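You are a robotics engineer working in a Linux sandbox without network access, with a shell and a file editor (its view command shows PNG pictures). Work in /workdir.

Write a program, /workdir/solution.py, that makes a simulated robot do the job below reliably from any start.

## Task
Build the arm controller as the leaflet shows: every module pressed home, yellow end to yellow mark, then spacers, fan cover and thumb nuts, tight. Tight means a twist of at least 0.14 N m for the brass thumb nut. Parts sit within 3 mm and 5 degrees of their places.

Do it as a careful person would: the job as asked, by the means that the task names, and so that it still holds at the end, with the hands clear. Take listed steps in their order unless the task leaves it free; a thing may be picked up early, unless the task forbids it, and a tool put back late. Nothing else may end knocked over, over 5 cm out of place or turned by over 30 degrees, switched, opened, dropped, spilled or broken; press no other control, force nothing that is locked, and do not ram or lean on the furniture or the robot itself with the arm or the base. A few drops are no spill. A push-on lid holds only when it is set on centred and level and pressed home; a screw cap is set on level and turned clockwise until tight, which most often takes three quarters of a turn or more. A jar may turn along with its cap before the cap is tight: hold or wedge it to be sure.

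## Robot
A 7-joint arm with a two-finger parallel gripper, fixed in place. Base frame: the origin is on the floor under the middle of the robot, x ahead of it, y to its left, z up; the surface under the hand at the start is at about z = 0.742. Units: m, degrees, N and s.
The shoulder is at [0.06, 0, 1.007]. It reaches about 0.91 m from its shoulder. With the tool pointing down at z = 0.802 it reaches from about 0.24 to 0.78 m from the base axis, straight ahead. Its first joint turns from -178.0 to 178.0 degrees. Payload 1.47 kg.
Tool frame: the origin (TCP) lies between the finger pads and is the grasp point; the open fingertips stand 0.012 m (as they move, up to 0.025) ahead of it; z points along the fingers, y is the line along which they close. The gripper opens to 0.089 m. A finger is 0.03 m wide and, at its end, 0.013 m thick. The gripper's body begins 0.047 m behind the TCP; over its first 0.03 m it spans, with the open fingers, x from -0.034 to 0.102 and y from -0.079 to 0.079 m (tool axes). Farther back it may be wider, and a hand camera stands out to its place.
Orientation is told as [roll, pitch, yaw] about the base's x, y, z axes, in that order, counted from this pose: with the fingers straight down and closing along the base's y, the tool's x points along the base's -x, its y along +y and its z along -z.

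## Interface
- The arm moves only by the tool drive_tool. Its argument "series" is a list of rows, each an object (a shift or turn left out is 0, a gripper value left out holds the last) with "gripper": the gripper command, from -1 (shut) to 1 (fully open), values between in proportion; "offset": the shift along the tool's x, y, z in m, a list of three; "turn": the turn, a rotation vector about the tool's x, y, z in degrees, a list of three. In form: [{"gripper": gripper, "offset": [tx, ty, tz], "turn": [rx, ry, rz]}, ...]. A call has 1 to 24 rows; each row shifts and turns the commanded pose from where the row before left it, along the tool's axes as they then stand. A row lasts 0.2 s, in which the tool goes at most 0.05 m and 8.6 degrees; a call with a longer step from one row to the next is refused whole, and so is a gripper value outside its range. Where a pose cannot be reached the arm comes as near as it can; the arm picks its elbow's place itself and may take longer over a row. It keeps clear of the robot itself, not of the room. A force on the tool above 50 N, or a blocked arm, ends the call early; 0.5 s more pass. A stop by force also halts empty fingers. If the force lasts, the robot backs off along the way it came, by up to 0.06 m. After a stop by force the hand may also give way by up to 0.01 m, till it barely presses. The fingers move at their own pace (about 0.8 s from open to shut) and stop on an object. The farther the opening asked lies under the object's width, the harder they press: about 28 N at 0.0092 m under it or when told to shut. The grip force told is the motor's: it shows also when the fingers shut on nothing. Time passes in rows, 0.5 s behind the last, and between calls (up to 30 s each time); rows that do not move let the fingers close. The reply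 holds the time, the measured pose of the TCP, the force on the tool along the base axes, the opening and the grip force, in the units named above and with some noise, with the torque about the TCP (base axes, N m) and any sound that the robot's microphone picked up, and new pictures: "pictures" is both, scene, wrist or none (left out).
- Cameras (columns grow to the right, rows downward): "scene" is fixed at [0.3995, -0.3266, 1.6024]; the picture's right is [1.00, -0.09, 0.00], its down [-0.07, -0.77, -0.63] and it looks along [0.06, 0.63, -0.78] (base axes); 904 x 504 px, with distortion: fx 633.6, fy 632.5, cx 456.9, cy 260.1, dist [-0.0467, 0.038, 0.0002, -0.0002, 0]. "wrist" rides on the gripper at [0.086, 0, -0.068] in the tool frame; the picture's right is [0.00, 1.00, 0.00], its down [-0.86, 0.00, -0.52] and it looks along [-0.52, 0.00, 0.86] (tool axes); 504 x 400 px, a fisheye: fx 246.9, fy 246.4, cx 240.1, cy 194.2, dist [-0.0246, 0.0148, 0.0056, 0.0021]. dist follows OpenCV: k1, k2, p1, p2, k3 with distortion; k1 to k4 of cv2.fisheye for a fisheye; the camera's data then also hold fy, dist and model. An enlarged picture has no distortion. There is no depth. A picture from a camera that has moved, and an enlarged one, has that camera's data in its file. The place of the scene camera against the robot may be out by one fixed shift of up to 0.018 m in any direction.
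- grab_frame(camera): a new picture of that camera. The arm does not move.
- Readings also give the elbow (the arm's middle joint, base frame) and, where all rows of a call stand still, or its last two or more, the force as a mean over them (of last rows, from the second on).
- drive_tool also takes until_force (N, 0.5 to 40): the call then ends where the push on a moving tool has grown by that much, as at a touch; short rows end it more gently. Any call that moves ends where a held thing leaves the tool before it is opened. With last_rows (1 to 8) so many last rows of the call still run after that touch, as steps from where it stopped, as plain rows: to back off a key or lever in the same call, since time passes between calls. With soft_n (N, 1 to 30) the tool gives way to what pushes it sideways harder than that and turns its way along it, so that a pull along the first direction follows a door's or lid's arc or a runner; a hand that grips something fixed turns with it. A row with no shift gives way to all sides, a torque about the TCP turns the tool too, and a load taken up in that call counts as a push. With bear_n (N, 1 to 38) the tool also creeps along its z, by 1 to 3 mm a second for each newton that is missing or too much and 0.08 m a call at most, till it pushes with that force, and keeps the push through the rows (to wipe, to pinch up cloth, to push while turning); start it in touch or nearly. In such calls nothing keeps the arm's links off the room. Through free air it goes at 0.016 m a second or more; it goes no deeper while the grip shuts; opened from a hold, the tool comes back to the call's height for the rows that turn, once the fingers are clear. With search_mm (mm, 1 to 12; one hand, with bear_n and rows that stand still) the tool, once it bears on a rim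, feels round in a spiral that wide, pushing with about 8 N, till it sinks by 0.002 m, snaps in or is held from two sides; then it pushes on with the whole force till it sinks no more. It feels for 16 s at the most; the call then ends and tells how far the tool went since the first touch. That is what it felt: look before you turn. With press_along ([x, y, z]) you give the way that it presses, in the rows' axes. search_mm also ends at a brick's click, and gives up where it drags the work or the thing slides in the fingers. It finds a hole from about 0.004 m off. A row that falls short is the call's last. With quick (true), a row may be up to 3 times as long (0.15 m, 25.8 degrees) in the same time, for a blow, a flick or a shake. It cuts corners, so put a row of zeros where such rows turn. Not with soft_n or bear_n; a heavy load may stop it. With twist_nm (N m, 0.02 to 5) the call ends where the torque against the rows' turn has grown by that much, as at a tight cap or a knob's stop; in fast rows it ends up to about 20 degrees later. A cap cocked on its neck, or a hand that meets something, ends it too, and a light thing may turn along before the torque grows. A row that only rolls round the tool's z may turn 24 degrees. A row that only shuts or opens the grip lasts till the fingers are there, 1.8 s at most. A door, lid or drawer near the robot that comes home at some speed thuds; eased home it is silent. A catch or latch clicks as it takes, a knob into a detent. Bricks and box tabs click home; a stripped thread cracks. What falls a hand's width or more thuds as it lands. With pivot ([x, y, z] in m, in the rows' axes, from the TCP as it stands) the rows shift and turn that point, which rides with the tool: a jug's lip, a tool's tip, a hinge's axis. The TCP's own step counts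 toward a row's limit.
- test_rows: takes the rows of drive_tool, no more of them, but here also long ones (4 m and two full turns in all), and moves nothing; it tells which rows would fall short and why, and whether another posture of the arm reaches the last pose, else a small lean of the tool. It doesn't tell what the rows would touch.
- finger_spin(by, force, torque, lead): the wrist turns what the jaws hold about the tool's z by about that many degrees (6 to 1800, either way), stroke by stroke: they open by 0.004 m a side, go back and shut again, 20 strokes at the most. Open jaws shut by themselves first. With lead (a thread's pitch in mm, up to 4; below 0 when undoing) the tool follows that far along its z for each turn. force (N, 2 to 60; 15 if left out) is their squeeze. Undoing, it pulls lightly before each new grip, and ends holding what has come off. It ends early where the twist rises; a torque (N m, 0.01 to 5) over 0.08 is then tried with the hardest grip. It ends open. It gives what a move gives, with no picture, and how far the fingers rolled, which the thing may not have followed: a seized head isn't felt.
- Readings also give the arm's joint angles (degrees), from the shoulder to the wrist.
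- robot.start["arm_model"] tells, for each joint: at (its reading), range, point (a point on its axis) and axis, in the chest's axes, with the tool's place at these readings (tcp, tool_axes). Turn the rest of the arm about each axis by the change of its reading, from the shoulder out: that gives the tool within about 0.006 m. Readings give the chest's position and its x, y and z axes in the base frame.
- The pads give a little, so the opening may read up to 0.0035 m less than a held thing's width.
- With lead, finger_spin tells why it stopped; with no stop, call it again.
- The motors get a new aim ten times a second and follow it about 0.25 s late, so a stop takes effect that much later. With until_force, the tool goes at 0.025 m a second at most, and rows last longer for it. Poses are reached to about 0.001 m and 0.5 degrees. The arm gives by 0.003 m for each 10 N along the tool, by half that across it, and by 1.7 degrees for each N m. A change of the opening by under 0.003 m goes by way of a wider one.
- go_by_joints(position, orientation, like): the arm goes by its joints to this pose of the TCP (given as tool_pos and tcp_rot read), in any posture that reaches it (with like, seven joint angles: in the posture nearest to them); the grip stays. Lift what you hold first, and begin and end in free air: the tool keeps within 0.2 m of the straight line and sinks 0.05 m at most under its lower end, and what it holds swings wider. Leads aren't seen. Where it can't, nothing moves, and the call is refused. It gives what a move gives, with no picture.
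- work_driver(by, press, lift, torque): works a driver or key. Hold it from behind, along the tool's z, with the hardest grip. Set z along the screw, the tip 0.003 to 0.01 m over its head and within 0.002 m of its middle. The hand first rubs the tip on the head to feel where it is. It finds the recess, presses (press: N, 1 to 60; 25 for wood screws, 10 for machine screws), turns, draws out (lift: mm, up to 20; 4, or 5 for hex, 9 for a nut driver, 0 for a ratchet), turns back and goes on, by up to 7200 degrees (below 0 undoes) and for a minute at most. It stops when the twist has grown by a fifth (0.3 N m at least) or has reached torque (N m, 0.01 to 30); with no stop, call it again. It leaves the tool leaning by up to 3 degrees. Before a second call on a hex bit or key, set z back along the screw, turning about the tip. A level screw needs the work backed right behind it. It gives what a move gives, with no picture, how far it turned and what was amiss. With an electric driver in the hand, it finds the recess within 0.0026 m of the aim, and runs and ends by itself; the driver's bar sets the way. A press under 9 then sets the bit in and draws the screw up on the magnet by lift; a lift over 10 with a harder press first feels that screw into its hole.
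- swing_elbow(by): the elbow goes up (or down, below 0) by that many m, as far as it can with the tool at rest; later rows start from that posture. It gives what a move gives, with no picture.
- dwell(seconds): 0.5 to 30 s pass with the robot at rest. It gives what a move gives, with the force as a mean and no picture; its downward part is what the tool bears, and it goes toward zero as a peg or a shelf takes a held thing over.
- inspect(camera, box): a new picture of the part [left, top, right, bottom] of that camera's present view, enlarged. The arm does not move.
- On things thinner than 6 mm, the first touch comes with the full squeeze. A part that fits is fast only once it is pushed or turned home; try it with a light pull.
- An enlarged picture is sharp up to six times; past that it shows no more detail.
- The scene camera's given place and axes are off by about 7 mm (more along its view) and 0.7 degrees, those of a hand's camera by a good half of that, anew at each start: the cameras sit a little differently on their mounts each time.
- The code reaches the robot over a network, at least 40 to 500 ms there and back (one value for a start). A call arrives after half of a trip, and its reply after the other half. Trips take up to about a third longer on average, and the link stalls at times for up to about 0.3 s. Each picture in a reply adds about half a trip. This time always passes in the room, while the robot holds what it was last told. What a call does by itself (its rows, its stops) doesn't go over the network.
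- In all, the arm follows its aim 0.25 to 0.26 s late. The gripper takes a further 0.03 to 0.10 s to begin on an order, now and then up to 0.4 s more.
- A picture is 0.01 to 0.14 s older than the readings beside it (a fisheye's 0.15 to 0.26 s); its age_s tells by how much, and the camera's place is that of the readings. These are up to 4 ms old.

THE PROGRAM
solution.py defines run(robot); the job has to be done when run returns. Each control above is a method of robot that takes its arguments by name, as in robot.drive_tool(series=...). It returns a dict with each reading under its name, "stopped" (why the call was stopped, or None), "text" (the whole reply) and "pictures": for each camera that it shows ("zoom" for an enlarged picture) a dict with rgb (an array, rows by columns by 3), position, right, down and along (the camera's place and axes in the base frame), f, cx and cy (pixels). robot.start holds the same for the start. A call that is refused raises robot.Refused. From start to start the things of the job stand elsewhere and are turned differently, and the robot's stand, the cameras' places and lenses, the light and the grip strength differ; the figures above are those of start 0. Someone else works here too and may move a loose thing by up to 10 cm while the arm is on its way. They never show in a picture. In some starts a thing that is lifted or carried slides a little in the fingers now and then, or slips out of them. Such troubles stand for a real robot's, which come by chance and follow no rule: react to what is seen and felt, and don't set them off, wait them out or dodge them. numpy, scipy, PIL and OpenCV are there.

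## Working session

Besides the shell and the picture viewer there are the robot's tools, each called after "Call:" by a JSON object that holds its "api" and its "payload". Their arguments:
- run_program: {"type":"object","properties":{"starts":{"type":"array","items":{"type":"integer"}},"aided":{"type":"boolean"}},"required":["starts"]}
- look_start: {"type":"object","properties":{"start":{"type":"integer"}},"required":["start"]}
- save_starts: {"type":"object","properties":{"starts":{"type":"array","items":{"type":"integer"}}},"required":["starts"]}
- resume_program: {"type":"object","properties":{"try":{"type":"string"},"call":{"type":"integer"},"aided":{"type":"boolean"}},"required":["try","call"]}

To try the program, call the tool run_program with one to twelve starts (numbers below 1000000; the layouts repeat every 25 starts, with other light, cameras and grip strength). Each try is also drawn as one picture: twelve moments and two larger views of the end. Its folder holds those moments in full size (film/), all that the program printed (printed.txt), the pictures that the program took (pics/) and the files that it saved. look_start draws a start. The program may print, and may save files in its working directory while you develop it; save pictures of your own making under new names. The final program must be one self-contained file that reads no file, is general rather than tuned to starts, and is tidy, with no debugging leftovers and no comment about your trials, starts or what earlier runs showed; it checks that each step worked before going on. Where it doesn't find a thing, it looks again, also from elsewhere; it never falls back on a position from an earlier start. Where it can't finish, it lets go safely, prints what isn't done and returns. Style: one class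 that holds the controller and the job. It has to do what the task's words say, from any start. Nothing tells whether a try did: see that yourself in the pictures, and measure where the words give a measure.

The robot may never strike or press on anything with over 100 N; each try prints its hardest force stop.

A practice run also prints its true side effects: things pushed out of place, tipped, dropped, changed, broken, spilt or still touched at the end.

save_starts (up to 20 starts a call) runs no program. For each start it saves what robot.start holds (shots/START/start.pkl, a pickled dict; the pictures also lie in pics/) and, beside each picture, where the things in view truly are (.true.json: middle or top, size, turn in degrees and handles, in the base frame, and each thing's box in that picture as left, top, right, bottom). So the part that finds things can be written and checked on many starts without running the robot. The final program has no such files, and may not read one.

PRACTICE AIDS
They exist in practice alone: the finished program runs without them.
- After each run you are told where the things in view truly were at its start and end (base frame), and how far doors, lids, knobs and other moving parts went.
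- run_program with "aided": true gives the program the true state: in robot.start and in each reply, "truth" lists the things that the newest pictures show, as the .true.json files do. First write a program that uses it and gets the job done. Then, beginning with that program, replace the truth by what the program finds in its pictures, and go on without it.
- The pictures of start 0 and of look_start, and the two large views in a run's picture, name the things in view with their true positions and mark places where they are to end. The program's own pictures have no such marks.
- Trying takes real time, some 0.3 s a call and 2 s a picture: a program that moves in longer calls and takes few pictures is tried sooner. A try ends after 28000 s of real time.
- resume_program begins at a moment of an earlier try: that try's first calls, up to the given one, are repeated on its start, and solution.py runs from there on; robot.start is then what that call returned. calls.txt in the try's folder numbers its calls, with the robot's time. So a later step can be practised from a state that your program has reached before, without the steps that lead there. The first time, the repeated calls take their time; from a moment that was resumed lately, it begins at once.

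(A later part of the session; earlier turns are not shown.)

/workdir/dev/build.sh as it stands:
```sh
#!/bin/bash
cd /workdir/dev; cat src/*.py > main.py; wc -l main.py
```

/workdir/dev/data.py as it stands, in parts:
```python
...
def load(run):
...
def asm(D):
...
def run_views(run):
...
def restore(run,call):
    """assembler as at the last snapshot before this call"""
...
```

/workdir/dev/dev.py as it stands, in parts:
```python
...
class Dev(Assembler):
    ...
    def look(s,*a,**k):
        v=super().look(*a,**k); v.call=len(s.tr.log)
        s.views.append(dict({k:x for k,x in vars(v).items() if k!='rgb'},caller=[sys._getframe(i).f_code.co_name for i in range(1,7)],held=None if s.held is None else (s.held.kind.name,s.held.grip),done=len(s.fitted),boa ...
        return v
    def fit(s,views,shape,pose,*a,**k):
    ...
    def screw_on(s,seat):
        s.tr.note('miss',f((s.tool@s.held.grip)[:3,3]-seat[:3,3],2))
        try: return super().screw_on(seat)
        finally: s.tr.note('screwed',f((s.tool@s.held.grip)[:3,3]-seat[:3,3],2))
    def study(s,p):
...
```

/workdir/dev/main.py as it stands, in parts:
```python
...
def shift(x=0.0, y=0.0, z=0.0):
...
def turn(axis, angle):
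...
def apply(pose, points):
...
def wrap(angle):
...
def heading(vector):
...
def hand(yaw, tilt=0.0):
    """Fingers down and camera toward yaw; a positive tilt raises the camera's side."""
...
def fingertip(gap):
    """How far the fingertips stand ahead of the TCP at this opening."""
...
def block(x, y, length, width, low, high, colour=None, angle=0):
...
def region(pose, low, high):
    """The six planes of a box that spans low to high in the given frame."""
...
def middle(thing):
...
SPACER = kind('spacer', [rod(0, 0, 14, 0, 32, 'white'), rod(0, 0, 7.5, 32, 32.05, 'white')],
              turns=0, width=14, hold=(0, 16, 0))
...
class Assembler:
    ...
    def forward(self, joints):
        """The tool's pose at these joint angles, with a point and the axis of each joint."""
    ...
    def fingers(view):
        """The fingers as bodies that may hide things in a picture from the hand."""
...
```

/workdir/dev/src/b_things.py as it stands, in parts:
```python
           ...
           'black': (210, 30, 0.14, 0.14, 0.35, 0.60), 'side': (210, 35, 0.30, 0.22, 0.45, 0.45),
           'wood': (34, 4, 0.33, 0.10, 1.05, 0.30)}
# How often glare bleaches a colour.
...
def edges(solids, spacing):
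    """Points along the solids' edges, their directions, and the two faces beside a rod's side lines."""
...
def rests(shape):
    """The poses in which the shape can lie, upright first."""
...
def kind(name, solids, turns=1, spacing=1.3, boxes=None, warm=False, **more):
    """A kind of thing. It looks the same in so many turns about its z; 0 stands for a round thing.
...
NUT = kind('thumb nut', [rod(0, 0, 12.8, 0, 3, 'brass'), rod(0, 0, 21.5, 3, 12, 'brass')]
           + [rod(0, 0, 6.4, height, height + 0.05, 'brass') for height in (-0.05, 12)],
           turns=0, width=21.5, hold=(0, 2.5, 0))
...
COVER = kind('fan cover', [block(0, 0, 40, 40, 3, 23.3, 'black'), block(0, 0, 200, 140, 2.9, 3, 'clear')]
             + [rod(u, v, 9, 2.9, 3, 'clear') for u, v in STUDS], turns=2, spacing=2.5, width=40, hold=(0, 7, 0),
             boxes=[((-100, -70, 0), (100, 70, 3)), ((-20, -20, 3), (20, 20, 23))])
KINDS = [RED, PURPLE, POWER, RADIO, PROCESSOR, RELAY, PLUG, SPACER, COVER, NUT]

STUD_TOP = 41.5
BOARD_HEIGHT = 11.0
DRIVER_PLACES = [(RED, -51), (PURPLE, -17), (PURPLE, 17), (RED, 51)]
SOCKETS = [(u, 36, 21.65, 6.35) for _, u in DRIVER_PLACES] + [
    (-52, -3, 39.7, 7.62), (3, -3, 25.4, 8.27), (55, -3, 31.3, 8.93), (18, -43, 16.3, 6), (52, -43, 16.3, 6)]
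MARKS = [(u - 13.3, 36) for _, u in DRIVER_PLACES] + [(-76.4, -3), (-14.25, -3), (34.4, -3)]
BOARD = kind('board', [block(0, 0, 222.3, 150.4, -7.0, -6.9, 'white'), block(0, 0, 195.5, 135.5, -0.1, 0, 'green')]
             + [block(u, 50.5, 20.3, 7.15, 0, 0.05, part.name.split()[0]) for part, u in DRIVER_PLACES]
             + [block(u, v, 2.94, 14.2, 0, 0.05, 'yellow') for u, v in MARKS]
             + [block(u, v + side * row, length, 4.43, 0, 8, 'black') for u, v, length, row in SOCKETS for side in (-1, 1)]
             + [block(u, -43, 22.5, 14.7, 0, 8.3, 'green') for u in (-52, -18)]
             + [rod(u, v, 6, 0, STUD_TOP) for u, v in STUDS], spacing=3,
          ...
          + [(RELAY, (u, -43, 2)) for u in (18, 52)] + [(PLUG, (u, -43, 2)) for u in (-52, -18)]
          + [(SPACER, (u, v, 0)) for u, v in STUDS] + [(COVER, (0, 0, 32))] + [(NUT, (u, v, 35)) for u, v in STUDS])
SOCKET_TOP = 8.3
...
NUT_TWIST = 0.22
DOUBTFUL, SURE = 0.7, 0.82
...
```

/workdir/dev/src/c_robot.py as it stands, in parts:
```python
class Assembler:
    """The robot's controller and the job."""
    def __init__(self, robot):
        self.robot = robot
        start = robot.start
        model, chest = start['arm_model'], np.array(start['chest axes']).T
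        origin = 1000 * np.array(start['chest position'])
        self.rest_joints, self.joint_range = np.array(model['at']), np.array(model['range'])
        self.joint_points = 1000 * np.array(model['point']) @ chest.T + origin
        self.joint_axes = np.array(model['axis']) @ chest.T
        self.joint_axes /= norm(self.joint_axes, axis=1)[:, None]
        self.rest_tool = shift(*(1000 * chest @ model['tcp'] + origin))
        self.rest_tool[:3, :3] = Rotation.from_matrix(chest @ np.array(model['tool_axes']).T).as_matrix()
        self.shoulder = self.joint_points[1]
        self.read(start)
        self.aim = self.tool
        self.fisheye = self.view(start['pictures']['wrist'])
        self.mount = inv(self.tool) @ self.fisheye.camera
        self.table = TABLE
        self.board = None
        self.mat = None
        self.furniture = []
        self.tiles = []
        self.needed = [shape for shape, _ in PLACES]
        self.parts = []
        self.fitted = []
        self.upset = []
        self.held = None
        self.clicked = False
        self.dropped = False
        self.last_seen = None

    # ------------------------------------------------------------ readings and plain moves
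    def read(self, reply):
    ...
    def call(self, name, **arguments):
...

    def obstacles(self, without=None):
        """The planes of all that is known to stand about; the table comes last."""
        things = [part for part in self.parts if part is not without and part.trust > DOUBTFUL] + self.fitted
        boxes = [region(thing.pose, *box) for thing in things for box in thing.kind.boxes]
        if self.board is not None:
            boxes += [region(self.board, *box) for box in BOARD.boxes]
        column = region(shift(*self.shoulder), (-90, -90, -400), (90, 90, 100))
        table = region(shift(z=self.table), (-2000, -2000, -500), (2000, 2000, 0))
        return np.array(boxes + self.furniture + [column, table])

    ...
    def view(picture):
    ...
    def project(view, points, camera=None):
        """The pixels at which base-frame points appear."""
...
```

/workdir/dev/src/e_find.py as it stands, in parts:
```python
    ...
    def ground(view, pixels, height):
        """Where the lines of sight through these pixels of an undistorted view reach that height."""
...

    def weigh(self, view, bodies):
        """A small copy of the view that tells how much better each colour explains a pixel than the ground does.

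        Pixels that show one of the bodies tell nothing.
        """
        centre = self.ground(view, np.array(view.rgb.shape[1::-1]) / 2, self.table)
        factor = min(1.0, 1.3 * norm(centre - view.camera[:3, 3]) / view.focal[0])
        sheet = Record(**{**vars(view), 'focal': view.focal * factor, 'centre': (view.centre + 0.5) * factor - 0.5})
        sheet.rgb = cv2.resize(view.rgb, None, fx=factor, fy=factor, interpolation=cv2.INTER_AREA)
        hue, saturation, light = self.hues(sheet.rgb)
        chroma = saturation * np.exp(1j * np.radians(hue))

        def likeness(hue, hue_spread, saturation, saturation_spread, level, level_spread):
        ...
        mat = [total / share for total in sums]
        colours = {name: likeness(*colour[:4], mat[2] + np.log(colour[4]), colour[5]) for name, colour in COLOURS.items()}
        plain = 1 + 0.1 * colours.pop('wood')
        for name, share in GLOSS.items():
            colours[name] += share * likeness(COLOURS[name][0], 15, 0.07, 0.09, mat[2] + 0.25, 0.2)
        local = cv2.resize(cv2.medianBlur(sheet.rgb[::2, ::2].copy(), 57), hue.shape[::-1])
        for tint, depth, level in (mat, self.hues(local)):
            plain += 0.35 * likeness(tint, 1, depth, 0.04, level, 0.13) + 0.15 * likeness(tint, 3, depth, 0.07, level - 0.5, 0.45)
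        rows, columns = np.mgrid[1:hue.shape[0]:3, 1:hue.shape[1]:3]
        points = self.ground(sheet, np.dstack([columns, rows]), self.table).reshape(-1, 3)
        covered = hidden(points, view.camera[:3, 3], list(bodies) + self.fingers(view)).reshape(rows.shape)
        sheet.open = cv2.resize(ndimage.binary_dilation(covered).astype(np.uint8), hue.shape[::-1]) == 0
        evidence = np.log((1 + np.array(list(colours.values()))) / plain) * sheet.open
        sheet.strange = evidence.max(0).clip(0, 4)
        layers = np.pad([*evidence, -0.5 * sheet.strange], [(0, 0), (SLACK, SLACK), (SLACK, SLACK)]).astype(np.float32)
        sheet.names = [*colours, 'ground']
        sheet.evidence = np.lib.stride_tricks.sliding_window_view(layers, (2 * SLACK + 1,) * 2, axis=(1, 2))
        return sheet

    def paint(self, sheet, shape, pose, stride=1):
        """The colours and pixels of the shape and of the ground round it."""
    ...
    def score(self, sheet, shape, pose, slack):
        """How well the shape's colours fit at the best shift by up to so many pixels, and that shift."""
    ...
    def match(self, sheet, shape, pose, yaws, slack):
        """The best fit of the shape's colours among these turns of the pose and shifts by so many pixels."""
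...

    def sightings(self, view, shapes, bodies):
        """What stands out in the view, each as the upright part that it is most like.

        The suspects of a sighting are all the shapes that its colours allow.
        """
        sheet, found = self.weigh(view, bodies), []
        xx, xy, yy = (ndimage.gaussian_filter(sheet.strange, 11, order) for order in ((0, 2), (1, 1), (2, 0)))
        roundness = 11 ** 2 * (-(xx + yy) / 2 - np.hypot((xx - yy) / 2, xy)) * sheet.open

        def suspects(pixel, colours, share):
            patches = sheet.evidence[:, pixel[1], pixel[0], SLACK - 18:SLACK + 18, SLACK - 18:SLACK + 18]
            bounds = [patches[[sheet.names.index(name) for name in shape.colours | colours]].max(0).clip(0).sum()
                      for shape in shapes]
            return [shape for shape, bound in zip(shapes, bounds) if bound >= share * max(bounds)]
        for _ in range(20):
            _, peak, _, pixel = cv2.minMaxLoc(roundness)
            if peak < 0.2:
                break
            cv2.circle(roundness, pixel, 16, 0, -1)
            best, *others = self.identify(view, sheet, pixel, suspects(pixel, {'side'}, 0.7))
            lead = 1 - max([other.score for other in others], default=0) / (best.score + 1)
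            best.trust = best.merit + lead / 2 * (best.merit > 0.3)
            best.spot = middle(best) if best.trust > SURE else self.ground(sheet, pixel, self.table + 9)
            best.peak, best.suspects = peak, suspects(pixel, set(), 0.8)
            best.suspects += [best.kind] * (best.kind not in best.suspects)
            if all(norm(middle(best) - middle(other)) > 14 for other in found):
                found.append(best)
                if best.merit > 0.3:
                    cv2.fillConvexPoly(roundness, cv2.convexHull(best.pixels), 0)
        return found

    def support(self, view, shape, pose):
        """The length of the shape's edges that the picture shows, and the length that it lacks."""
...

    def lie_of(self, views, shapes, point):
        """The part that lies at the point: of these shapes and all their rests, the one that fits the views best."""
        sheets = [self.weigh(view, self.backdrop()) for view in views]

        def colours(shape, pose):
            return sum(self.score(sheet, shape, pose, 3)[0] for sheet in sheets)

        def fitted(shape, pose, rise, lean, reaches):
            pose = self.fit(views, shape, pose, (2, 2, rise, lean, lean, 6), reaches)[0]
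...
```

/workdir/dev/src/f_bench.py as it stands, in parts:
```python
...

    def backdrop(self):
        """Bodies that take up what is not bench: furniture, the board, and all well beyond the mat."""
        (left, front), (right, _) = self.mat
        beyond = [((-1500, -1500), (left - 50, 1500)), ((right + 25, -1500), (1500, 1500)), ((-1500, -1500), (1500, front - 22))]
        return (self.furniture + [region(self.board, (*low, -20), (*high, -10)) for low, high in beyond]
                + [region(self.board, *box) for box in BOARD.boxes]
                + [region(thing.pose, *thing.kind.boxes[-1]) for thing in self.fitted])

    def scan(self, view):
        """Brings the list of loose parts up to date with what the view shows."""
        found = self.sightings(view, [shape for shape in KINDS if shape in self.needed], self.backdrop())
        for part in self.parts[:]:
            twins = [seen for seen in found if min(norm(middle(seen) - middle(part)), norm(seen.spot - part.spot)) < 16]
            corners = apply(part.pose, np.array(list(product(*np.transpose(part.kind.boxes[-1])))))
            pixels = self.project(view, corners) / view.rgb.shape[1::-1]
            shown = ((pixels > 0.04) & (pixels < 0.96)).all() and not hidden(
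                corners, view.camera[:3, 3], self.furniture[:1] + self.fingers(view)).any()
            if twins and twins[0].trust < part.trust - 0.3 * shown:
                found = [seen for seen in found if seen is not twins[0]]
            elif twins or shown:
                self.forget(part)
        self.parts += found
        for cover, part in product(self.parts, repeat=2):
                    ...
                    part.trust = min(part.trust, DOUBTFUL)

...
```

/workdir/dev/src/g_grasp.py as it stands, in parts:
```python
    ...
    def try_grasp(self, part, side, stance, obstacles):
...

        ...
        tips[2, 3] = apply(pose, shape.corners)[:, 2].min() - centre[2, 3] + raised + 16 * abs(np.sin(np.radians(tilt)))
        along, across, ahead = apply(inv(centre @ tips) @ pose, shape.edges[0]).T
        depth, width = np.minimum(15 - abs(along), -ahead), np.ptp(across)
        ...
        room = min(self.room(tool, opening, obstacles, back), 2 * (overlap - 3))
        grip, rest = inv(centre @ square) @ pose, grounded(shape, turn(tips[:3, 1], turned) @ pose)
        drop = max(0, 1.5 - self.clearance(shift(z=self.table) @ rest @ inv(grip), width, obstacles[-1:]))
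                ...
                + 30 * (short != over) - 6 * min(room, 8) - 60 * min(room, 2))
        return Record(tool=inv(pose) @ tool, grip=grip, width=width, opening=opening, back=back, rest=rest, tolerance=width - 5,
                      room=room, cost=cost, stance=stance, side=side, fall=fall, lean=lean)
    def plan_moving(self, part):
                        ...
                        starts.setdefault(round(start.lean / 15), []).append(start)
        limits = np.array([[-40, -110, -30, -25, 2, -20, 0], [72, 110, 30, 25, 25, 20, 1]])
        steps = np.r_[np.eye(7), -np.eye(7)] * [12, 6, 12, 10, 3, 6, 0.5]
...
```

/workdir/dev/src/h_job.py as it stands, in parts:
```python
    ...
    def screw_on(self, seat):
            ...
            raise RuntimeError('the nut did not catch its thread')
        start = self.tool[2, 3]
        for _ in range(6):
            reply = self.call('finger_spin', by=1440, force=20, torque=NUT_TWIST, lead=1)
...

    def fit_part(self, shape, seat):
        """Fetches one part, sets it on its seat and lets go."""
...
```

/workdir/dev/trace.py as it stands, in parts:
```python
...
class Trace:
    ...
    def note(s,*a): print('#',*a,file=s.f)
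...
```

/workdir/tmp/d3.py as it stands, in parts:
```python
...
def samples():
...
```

```bash
cd /workdir; cat dev/show.py dev/crop.py; python dev/show.py 015_start50 500 2 260 263
```

```text
# show.py run size cols call call ...
from data import *
D=run_views(sys.argv[1]); L=[]
for c in sys.argv[4:]:
    v=D['by'][int(c)]; im=cv2.resize(v.rgb,None,fx=int(sys.argv[2])/max(v.rgb.shape),fy=int(sys.argv[2])/max(v.rgb.shape),interpolation=cv2.INTER_AREA); cv2.putText(im,c,(4,14),0,.5,(255,255,0),1); L.append(im)
sheet(L,int(sys.argv[3]))
# crop.py run half cols call:u:v ...
from data import *
D=run_views(sys.argv[1]); a=asm(D); L=[]; h=float(sys.argv[2])
for c in sys.argv[4:]:
    c=c.split(':'); v=D['by'][int(c[0])]
    if len(c)>1: P=apply(D['board'],(float(c[1]),float(c[2]),0)); px=a.project(v,P); r=h*v.focal[0]/norm(P-v.camera[:3,3])
    else: px=np.array(v.rgb.shape[1::-1])/2; r=h*v.focal[0]/160
    k=150/r; im=cv2.warpAffine(v.rgb,np.array([[k,0,150-k*px[0]],[0,k,150-k*px[1]]]),(300,300),flags=cv2.INTER_CUBIC); cv2.putText(im,c[0],(4,14),0,.5,(255,255,0),1); L.append(im)
sheet(L,int(sys.argv[3]))
```

View /workdir/tmp/m.png

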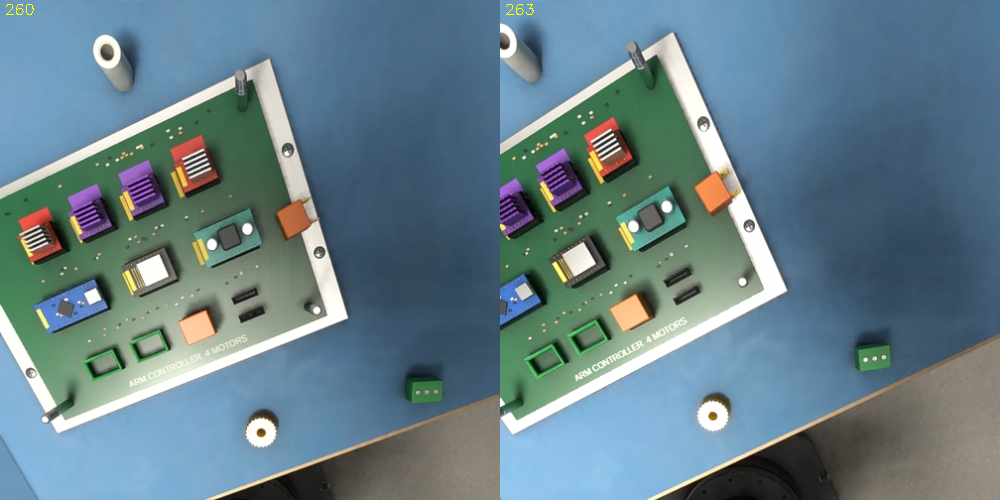

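```bash
cd /workdir; cat > tmp/p3.py <<'E'
import sys; sys.path.insert(0,'/workdir/dev')
from data import *
D=run_views('015_start26'); a=asm(D)
print(a.joint_range.tolist())
for e in (60,45,35,25,20,15,10,5,0,-5):
    T,P,A=a.forward(np.array([0,40,0,e,0,30,0.]))
    s=apply(inv(T),a.shoulder); print(e,round(np.hypot(norm(s[:2])-76,s[2]+247)),round(norm(T[:3,3]-a.shoulder)),end=' | ')
T,P,A=a.forward(np.array([0,90,0,0,0,0,0.])); print(); print(P.round(0),A.round(1),T.round(1))
L=pickle.load(open('runs/015_start26/log.pkl','rb'))
print(L[323]['joint angles'],L[323]['elbow'])
E
python tmp/p3.py; python dev/show.py 015_start26 400 3 318 322 331
```

```text
[[-175.0, 175.0], [-116.0, 118.0], [-175.0, 175.0], [-3.0, 181.0], [-175.0, 175.0], [-95.0, 178.0], [-175.0, 175.0]]
60 615 824 | 45 637 860 | 35 645 876 | 25 649 887 | 20 648 890 | 15 647 892 | 10 645 892 | 5 641 891 | 0 636 888 | -5 630 883 | 
[[  60.    0. 1007.]
 [  60.    0. 1007.]
 [ 353.    0. 1007.]
 [ 353.    0.  955.]
 [ 695.    0. 1032.]
 [ 695.    0. 1032.]
 [ 792.    0. 1108.]] [[ 0.  0.  1.]
 [-0.  1.  0.]
 [ 1.  0. -0.]
 [-0.  1.  0.]
 [ 1.  0.  0.]
 [-0.  1. -0.]
 [ 1.  0.  0.]] [[  -0.     0.     1.   942.2]
 [   0.    -1.     0.     0.2]
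 [   1.     0.     0.  1108. ]
 [   0.     0.     0.     1. ]]
[5.7, 76.2, 10.5, 47.7, 73.1, 43.8, -111.7] [0.3567, 0.0407, 1.0294]
```

View /workdir/tmp/m.png

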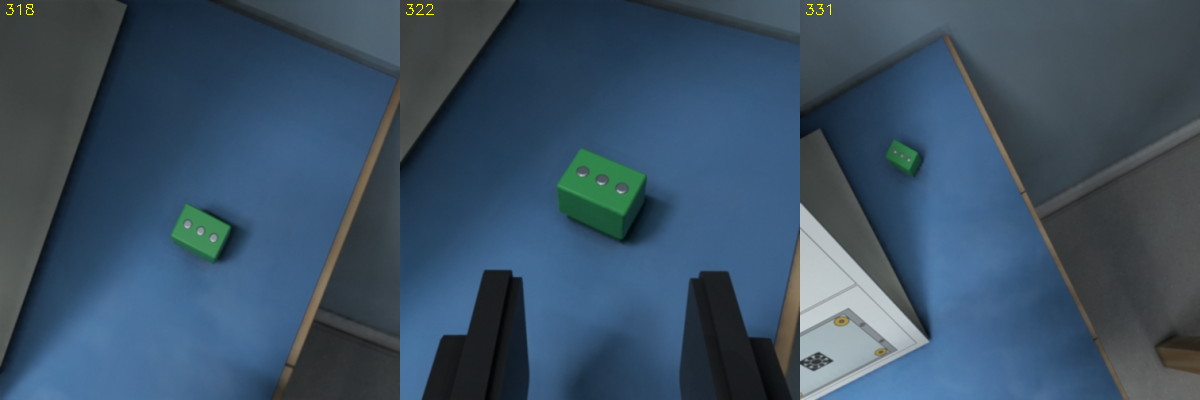

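```bash
cd /workdir; python - <<'E'
p='dev/src/g_grasp.py'; s=open(p).read()
a=s.index("        along, across, ahead = apply(inv(centre @ tips)"); b=s.index("        grip, rest = inv(centre @ square)")
s=s[:a]+'''        askew = centre @ turn(Z, skew) @ turn(hand(side.yaw)[:3, 0], roll)
        overlap, widths = 15, []
        for frame in (centre, askew):
            along, across, ahead = apply(inv(frame @ tips) @ pose, shape.edges[0]).T
            depth = np.minimum(15 - abs(along), -ahead)
            overlap = min(overlap, *((depth - 2.5 * (face.max() - face)).max() for face in (across, -across)))
            widths.append(2 * abs(across).max())
        width, opening = widths[0], widths[1] + 7
        square = tips @ shift(z=-fingertip(width))
        tool = askew @ square
        back = -50 * (tool @ turn(Y, -steep * tilt))[:3, 2]
        room = min(self.room(tool, opening, obstacles, back), 2 * (overlap - 3))
'''+s[b:]
s=s.replace("limits = np.array([[-40, -110, -30, -25, 2, -20, 0], [72, 110, 30, 25, 25, 20, 1]])","limits = np.array([[-40, -110, -45, -25, 2, -25, 0], [72, 110, 45, 25, 25, 25, 1]])")
s=s.replace("rest=rest, tolerance=width - 5,","rest=rest, tolerance=max(width - 5, 9),")
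open(p,'w').write(s)

p='dev/src/h_job.py'; s=open(p).read()
a=s.index("        start = self.tool[2, 3]\n"); b=s.index("    def fit_part(")
s=s[:a]+'''        rolled = 0
        for _ in range(6):
            reply = self.call('finger_spin', by=1440, force=20, torque=NUT_TWIST, lead=1)
            self.aim, rolled = self.tool, rolled + abs(reply['fingers rolled'])
            if 'torque asked' in (reply['stopped'] or '') and rolled > 3 * 360:
                return
        self.held = None
        raise LookupError('a nut did not come tight')

'''+s[b:]
open(p,'w').write(s)

p='dev/dev.py'; s=open(p).read()
s=s.replace("caller=[sys._getframe(i).f_code.co_name for i in range(1,7)]","caller=[x.name for x in traceback.extract_stack()[-2::-1][:6]]")
s=s.replace("finally: s.tr.note('screwed',f((s.tool@s.held.grip)[:3,3]-seat[:3,3],2))","finally: s.held and s.tr.note('screwed',f((s.tool@s.held.grip)[:3,3]-seat[:3,3],2))")
open(p,'w').write(s)

p='dev/src/e_find.py'; s=open(p).read()
s=s.replace('''    def weigh(self, view, bodies):
        """A small copy of the view that tells how much better each colour explains a pixel than the ground does.

        Pixels that show one of the bodies tell nothing.
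        """''','''    def expected(self, view, names):
        """For each pixel, the number of the colour that the board and what is fitted should show there, or -1."""
        things = [Record(kind=BOARD, pose=self.board)] + self.fitted
        solids = [(solid.colour or 'metal', apply(thing.pose, solid.corners)) for thing in things for solid in thing.kind.solids]
        labels = np.full(view.rgb.shape[:2], -1, np.int8)
        for colour, corners in sorted(solids, key=lambda solid: solid[1][1, 0, 2]):
            if colour in names:
                pixels = self.project(view, corners.reshape(-1, 3)).clip(-2000, 2000).round().astype(np.int32)
                cv2.fillConvexPoly(labels, cv2.convexHull(pixels), names.index(colour))
        return labels

    def weigh(self, view):
        """A small copy of the view that tells how much better each colour explains a pixel than the ground does."""''')
s=s.replace('''        rows, columns = np.mgrid[1:hue.shape[0]:3''','''        expected = self.expected(sheet, list(colours))
        for label, name in enumerate(colours):
            shown = expected >= 0 if name == 'side' else expected == label
            plain += cv2.dilate(shown.astype(np.float32), np.ones((7, 7))) * colours[name]
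        del colours['laminate']
        rows, columns = np.mgrid[1:hue.shape[0]:3''')
s=s.replace("list(bodies) + self.fingers(view)","self.backdrop() + self.fingers(view)")
s=s.replace("def sightings(self, view, shapes, bodies):","def sightings(self, view, shapes):").replace("self.weigh(view, bodies), []","self.weigh(view), []")
s=s.replace('''            best.spot = middle(best) if best.trust > SURE else self.ground(sheet, pixel, self.table + 9)
''','''            best.spot = self.ground(sheet, pixel, self.board[2, 3] + 9 + COVER_TOP * (COVER not in self.needed))
            if (abs(apply(inv(self.board), best.spot)[:2]) < (103, 72)).all():
                best.trust = min(best.trust, DOUBTFUL)
            else:
                best.spot = middle(best) if best.trust > SURE else self.ground(sheet, pixel, self.table + 9)
''')
a=s.index("    def lie_of(")
s=s[:a]+'''    def triangulate(self, sheets, shape, pose, slack):
        """The pose, shifted to where the shape's colours fit in all the views."""
        centre, weights, pull = apply(pose, shape.middle), 0.01 * np.eye(3), np.zeros(3)
        for sheet in sheets:
            point = self.ground(sheet, self.project(sheet, centre) + self.score(sheet, shape, pose, slack)[1], centre[2])
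            sight = (point - sheet.camera[:3, 3]) / norm(point - sheet.camera[:3, 3])
            across = np.eye(3) - np.outer(sight, sight)
            weights, pull = weights + across, pull + across @ (point - centre)
        return shift(*np.linalg.solve(weights, pull)) @ pose

    def lie_of(self, views, shapes, point):
        """The part that lies at the point, whichever of these shapes fits the views best; it may rest or lean in any way."""
        sheets = [self.weigh(view) for view in views]
        by_score = attrgetter('score')

        def guess(shape, pose):
            return Record(kind=shape, pose=pose, score=sum(self.score(sheet, shape, pose, 3)[0] for sheet in sheets))

        def turned(part, rotation):
            return part.pose @ shift(*part.kind.middle) @ rotation @ shift(*-part.kind.middle)

        def fitted(shape, pose, spread=(2, 2, 2, 8, 8, 8), reaches=(3, 2.5, 2, 1.5, 1, 0.6, 0.5)):
            part = guess(shape, self.fit(views, shape, pose, spread, reaches)[0])
            met, lacking = np.sum([self.support(view, shape, part.pose) for view in views], 0)
            area = sum((self.paint(sheet, shape, part.pose)[0] != sheet.names.index('ground')).sum() for sheet in sheets)
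            part.views, part.quality = views, met / (met + lacking + 1)
            part.trust = (part.quality + min(0.3, 0.1 * part.score / area)) * (part.score > 0.3 * area)
            part.score = np.sqrt(max(0, part.score)) * (met - lacking)
            return part

        guesses = []
        for shape in shapes:
            for rest in rests(shape):
                ring = [guess(shape, self.match(sheets[0], shape, shift(*point - 9 * Z) @ turn(Z, yaw) @ rest, [0], 18).pose)
                        for yaw in range(0, 360, 10 if shape.turns or abs(rest[2, 2]) < 0.9 else 360)]
                peaks = ndimage.maximum_filter1d([part.score for part in ring], 7, mode='wrap')
                guesses += [part for part, peak in zip(ring, peaks) if part.score == peak]
        guesses.sort(key=by_score, reverse=True)
        found = [fitted(part.kind, part.pose, (2, 2, 0.3, 1.5, 1.5, 6), (2.5, 1.5, 1, 0.6, 0.5))
                 for part in guesses[:16 + 8 * len(shapes)]]
        if max(found, key=by_score).quality > 0.88 and not FORCE:
            return max(found, key=by_score)
        if FORCE: found = []
        found_, leaning = found, []
        for shape in shapes:
            rough = max((guess(shape, self.triangulate(sheets, shape, part.pose, 28))
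                         for part in [part for part in guesses if part.kind is shape][:6]), key=by_score)
            rotations = Rotation.from_quat(np.random.default_rng(0).normal(size=(1200 // (shape.turns or 8), 4)))
            leaning += [guess(shape, self.triangulate(sheets, shape, turned(rough, turn(axis, 1)), 8))
                        for axis in rotations.as_rotvec(degrees=True)]
        found += [fitted(part.kind, part.pose) for part in sorted(leaning, key=by_score, reverse=True)[:40]]
        for angle in (180, 90, 15, 7):
            found += [fitted(part.kind, turned(part, turn(axis, angle)))
                      for part in sorted(found, key=by_score, reverse=True)[:3] for axis in (X, Y, Z, -X, -Y, -Z)]
        return max(found, key=by_score)
'''
open(p,'w').write(s)

p='dev/src/b_things.py'; s=open(p).read()
s=s.replace("'wood': (34, 4, 0.33, 0.10, 1.05, 0.30)}","'wood': (34, 4, 0.33, 0.10, 1.05, 0.30), 'laminate': (135, 14, 0.42, 0.2, 0.6, 0.3)}")
s=s.replace("block(0, 0, 195.5, 135.5, -0.1, 0, 'green')","block(0, 0, 195.5, 135.5, -0.1, 0, 'laminate')").replace("STUD_TOP = 41.5\n","STUD_TOP = 41.5\nCOVER_TOP = 35.0\nFORCE = False\n")
s=s.replace("[(NUT, (u, v, 35))","[(NUT, (u, v, COVER_TOP))")
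open(p,'w').write(s)

p='dev/src/f_bench.py'; s=open(p).read()
a=s.index("    def backdrop("); b=s.index("    def scan(")
s=s[:a]+'''    def backdrop(self):
        """Bodies on which no part is sought: furniture, all well beyond the mat, and the board unless a part is lost."""
        (left, front), (right, _) = self.mat
        beyond = [((-1500, -1500), (left - 50, 1500)), ((right + 25, -1500), (1500, 1500)), ((-1500, -1500), (1500, front - 22))]
        bodies = self.furniture + [region(self.board, (*low, -20), (*high, -10)) for low, high in beyond]
        return bodies if self.searching else bodies + self.assembly()

'''+s[b:]
s=s.replace("if shape in self.needed], self.backdrop())","if shape in self.needed])")
open(p,'w').write(s)

p='dev/src/c_robot.py'; s=open(p).read()
a=s.index("    def obstacles("); b=s.index("        column = region(")
s=s[:a]+'''    def assembly(self):
        """The planes of the board and of what is fitted to it."""
        things = [] if self.board is None else [Record(kind=BOARD, pose=self.board)] + self.fitted
        return [region(thing.pose, *box) for thing in things for box in thing.kind.boxes]

    def obstacles(self, without=None):
        """The planes of all that is known to stand about; the table comes last."""
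        boxes = self.assembly() + [region(part.pose, *box) for part in self.parts for box in part.kind.boxes
                                   if part is not without and part.trust > DOUBTFUL]
'''+s[b:]
s=s.replace("        self.dropped = False\n","        self.dropped = False\n        self.searching = False\n")
open(p,'w').write(s)
E
dev/build.sh
cat > tmp/b1.py <<'E'
import sys; sys.path.insert(0,'/workdir/dev')
from data import *
L=[]
for run,c in [x.split(':') for x in sys.argv[1:]]:
    D,a=restore(run,int(c)); v=D['by'][int(c)]; a.searching=True
    sh=a.weigh(v); F=a.sightings(v,[k for k in KINDS if k in a.needed])
    im=sh.rgb.copy(); ev=cv2.cvtColor((sh.strange*63).astype(np.uint8),cv2.COLOR_GRAY2RGB)
    for f in F:
        p=a.project(sh,f.spot).astype(int); cv2.putText(ev,'%.1f'%f.peak,tuple(p),0,.45,(255,0,0),1)
    L+=[im,ev]
sheet(L,4)
E
python - <<'E'
import sys; sys.path.insert(0,'/workdir/dev')
from data import *
for r in ('015_start53','015_start30','015_start27','015_start36'):
    D=run_views(r); B=D['board']
    o=[]
    for v in D['views']:
        if v.caller[1]=='look_over':
            c=apply(inv(B),Assembler.ground(v,np.array(v.rgb.shape[1::-1])/2,750))
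            if abs(c[0])<130 and abs(c[1])<110: o.append((v.call,v.done))
    print(r,o)
E
```

```text
1395 main.py
count differs 97 96
015_start53 [(29, 0), (38, 0), (372, 9), (397, 10), (445, 12)]
count differs 89 88
015_start30 [(29, 0), (38, 0), (140, 4), (181, 5)]
count differs 96 95
015_start27 [(26, 0), (35, 0), (284, 9), (364, 11), (408, 13)]
015_start36 [(30, 0), (39, 0), (248, 6), (293, 7)]
```

```bash
cd /workdir; python tmp/b1.py 015_start50:260 015_start50:263 015_start53:445 015_start27:408 015_start27:364 015_start36:293 2>&1 | grep -v differs
```

```text
(no output)
```

View /workdir/tmp/m.png

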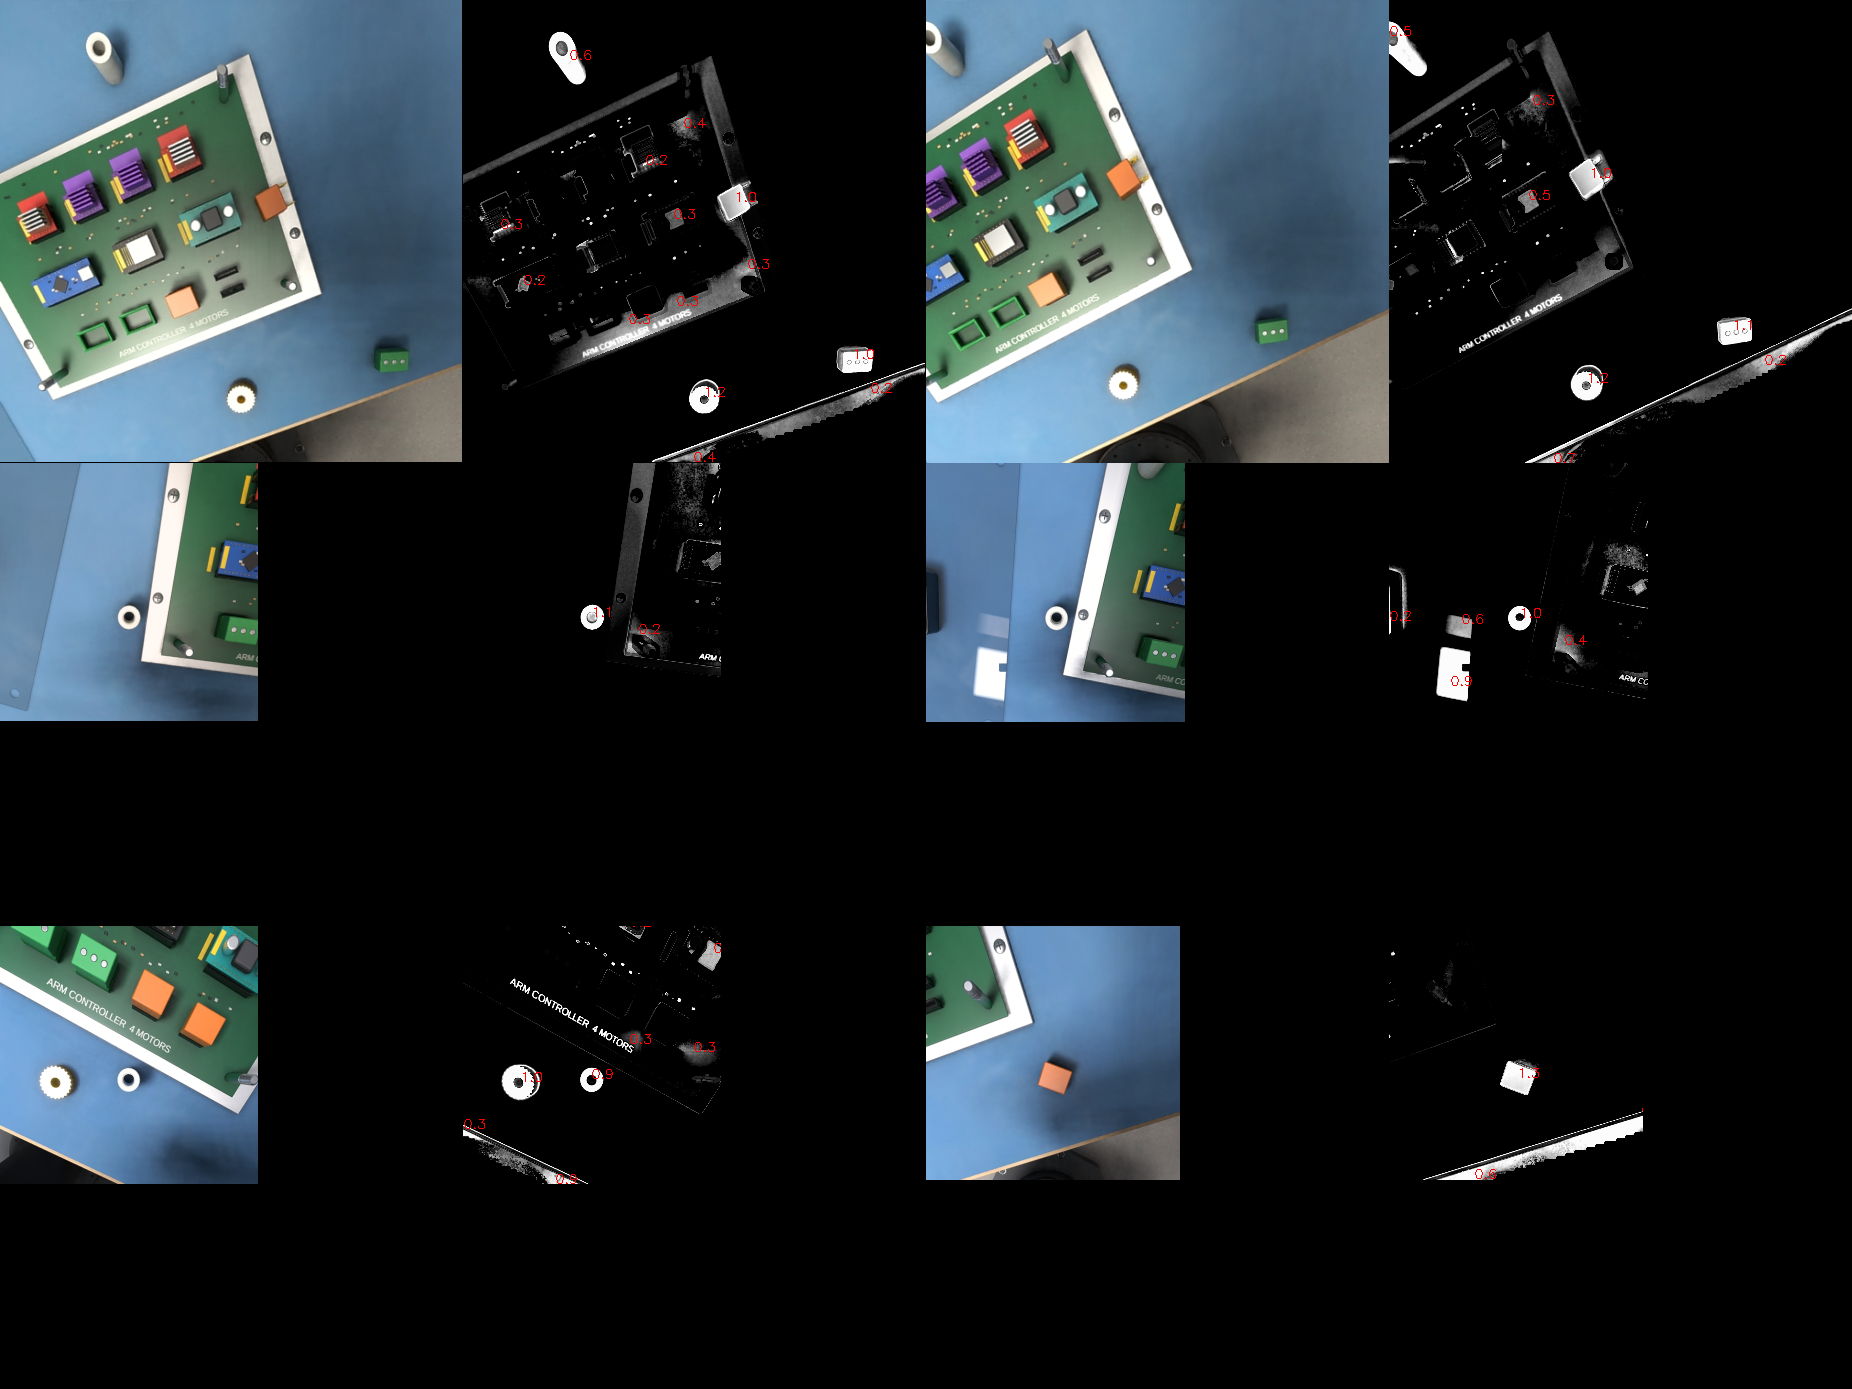

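```bash
cd /workdir; python - <<'E'
p='dev/src/f_bench.py'; s=open(p).read()
s=s.replace('''        bodies = self.furniture + [region(self.board, (*low, -20), (*high, -10)) for low, high in beyond]
        return bodies if self.searching else bodies + self.assembly()
''','''        return self.furniture + [region(self.board, (*low, -20), (*high, -10)) for low, high in beyond]
''').replace("furniture, all well beyond the mat, and the board unless a part is lost.","the furniture, and all that is well beyond the mat.")
open(p,'w').write(s)
p='dev/src/c_robot.py'; s=open(p).read()
s=s.replace("        self.searching = False\n","")
open(p,'w').write(s)
E
dev/build.sh
cat > tmp/d9.py <<'E'
import os; os.environ['OMP_NUM_THREADS']=os.environ['OPENBLAS_NUM_THREADS']='1'
from d3 import *
import time, main
main.FORCE=True
S=samples()
def ok(s,r):
    K=s.kind; tilt=np.degrees(np.arccos(np.clip(r.pose[2,2],-1,1))); d=norm(apply(r.pose,K.middle)-s.P)
    if K is SPACER: tilt=min(tilt,180-tilt)
    dy=wrap(heading(r.pose[:,0])-s.t['yaw']); dy=min(abs(dy),180-abs(dy))
    return r.kind is K and abs(tilt-s.t['tilt'])<8 and d<2.6 and (dy<8 or not K.turns or abs(r.pose[2,0])>.8)
for i,s in list(enumerate(S))[int(sys.argv[1])::2]:
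    if len(s.views)<4: continue
    a=s.a; t=time.time()
    F=a.sightings(s.views[1],KINDS); near=min(F,key=lambda f:norm(f.spot[:2]-s.P[:2]))
    b=a.lie_of(s.views[1:],[s.kind],near.spot+Z*12*(i%3-1)); t=time.time()-t
    print(i,s.kind.name[:6],s.t['tilt'],'OK' if ok(s,b) else 'BAD','tilt%.0f d%.1f'%(np.degrees(np.arccos(np.clip(b.pose[2,2],-1,1))),norm(apply(b.pose,b.kind.middle)-s.P)),'q%.2f t%.2f'%(b.quality,b.trust),'%.0fs'%t,flush=True)
E
(python tmp/d9.py 0 > tmp/o0 & python tmp/d9.py 1 > tmp/o1; wait); sort -n tmp/o0 tmp/o1 | paste - -
```

```text
1393 main.py
0 red dr 102 OK tilt101 d0.6 q0.94 t1.21 13s	2 red dr 102 OK tilt102 d0.7 q0.86 t1.10 15s
3 red dr 99 OK tilt100 d1.1 q0.91 t1.06 14s	4 red dr 0 OK tilt1 d0.5 q0.98 t1.14 15s
5 red dr 102 OK tilt104 d0.7 q1.00 t1.30 14s	6 red dr 0 OK tilt0 d0.3 q0.99 t1.23 14s
7 red dr 117 OK tilt116 d0.5 q0.89 t0.95 15s	8 purple 102 OK tilt102 d0.4 q0.98 t1.22 13s
9 purple 180 OK tilt177 d0.6 q0.94 t1.22 13s	10 purple 180 OK tilt176 d0.5 q0.98 t1.26 13s
11 purple 102 OK tilt102 d0.7 q0.95 t1.23 14s	12 purple 117 OK tilt117 d0.6 q0.99 t1.19 15s
13 purple 0 OK tilt1 d0.3 q0.97 t1.22 15s	14 purple 102 OK tilt102 d0.7 q0.98 t1.24 14s
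15 purple 102 OK tilt102 d0.3 q0.98 t1.22 14s	16 teal p 0 OK tilt1 d1.6 q0.92 t1.19 14s
17 teal p 121 OK tilt121 d1.2 q0.91 t1.11 14s	18 teal p 121 OK tilt121 d0.7 q0.96 t1.10 14s
20 black  180 OK tilt178 d0.3 q0.93 t1.23 10s	21 black  180 OK tilt179 d0.5 q0.98 t1.28 10s
22 blue p 90 OK tilt89 d1.0 q0.92 t1.10 13s	24 blue p 0 OK tilt1 d0.6 q0.99 t1.29 12s
25 blue p 173 OK tilt173 d0.9 q0.99 t1.25 13s	26 orange 90 OK tilt88 d0.4 q0.93 t1.19 6s
27 orange 90 OK tilt87 d1.4 q0.97 t1.27 6s	28 orange 180 OK tilt178 d1.1 q0.98 t1.23 6s
29 green  90 OK tilt89 d0.7 q0.96 t1.26 8s	30 green  90 OK tilt89 d0.5 q0.95 t1.25 9s
31 green  63 OK tilt62 d1.2 q0.93 t1.21 8s	32 green  180 OK tilt178 d1.1 q0.95 t1.25 8s
33 green  90 OK tilt91 d0.1 q0.96 t1.26 8s	34 green  90 OK tilt90 d0.3 q0.97 t1.27 7s
35 green  90 OK tilt89 d1.0 q0.97 t1.27 8s	36 spacer 92 OK tilt91 d0.8 q0.97 t1.27 5s
37 spacer 90 OK tilt90 d1.0 q0.96 t1.26 5s	38 spacer 90 OK tilt90 d1.7 q0.95 t1.25 5s
39 spacer 0 OK tilt0 d0.2 q0.91 t1.17 5s	40 spacer 90 OK tilt90 d0.8 q1.00 t1.30 5s
41 spacer 90 OK tilt90 d1.0 q0.89 t1.19 5s	
```

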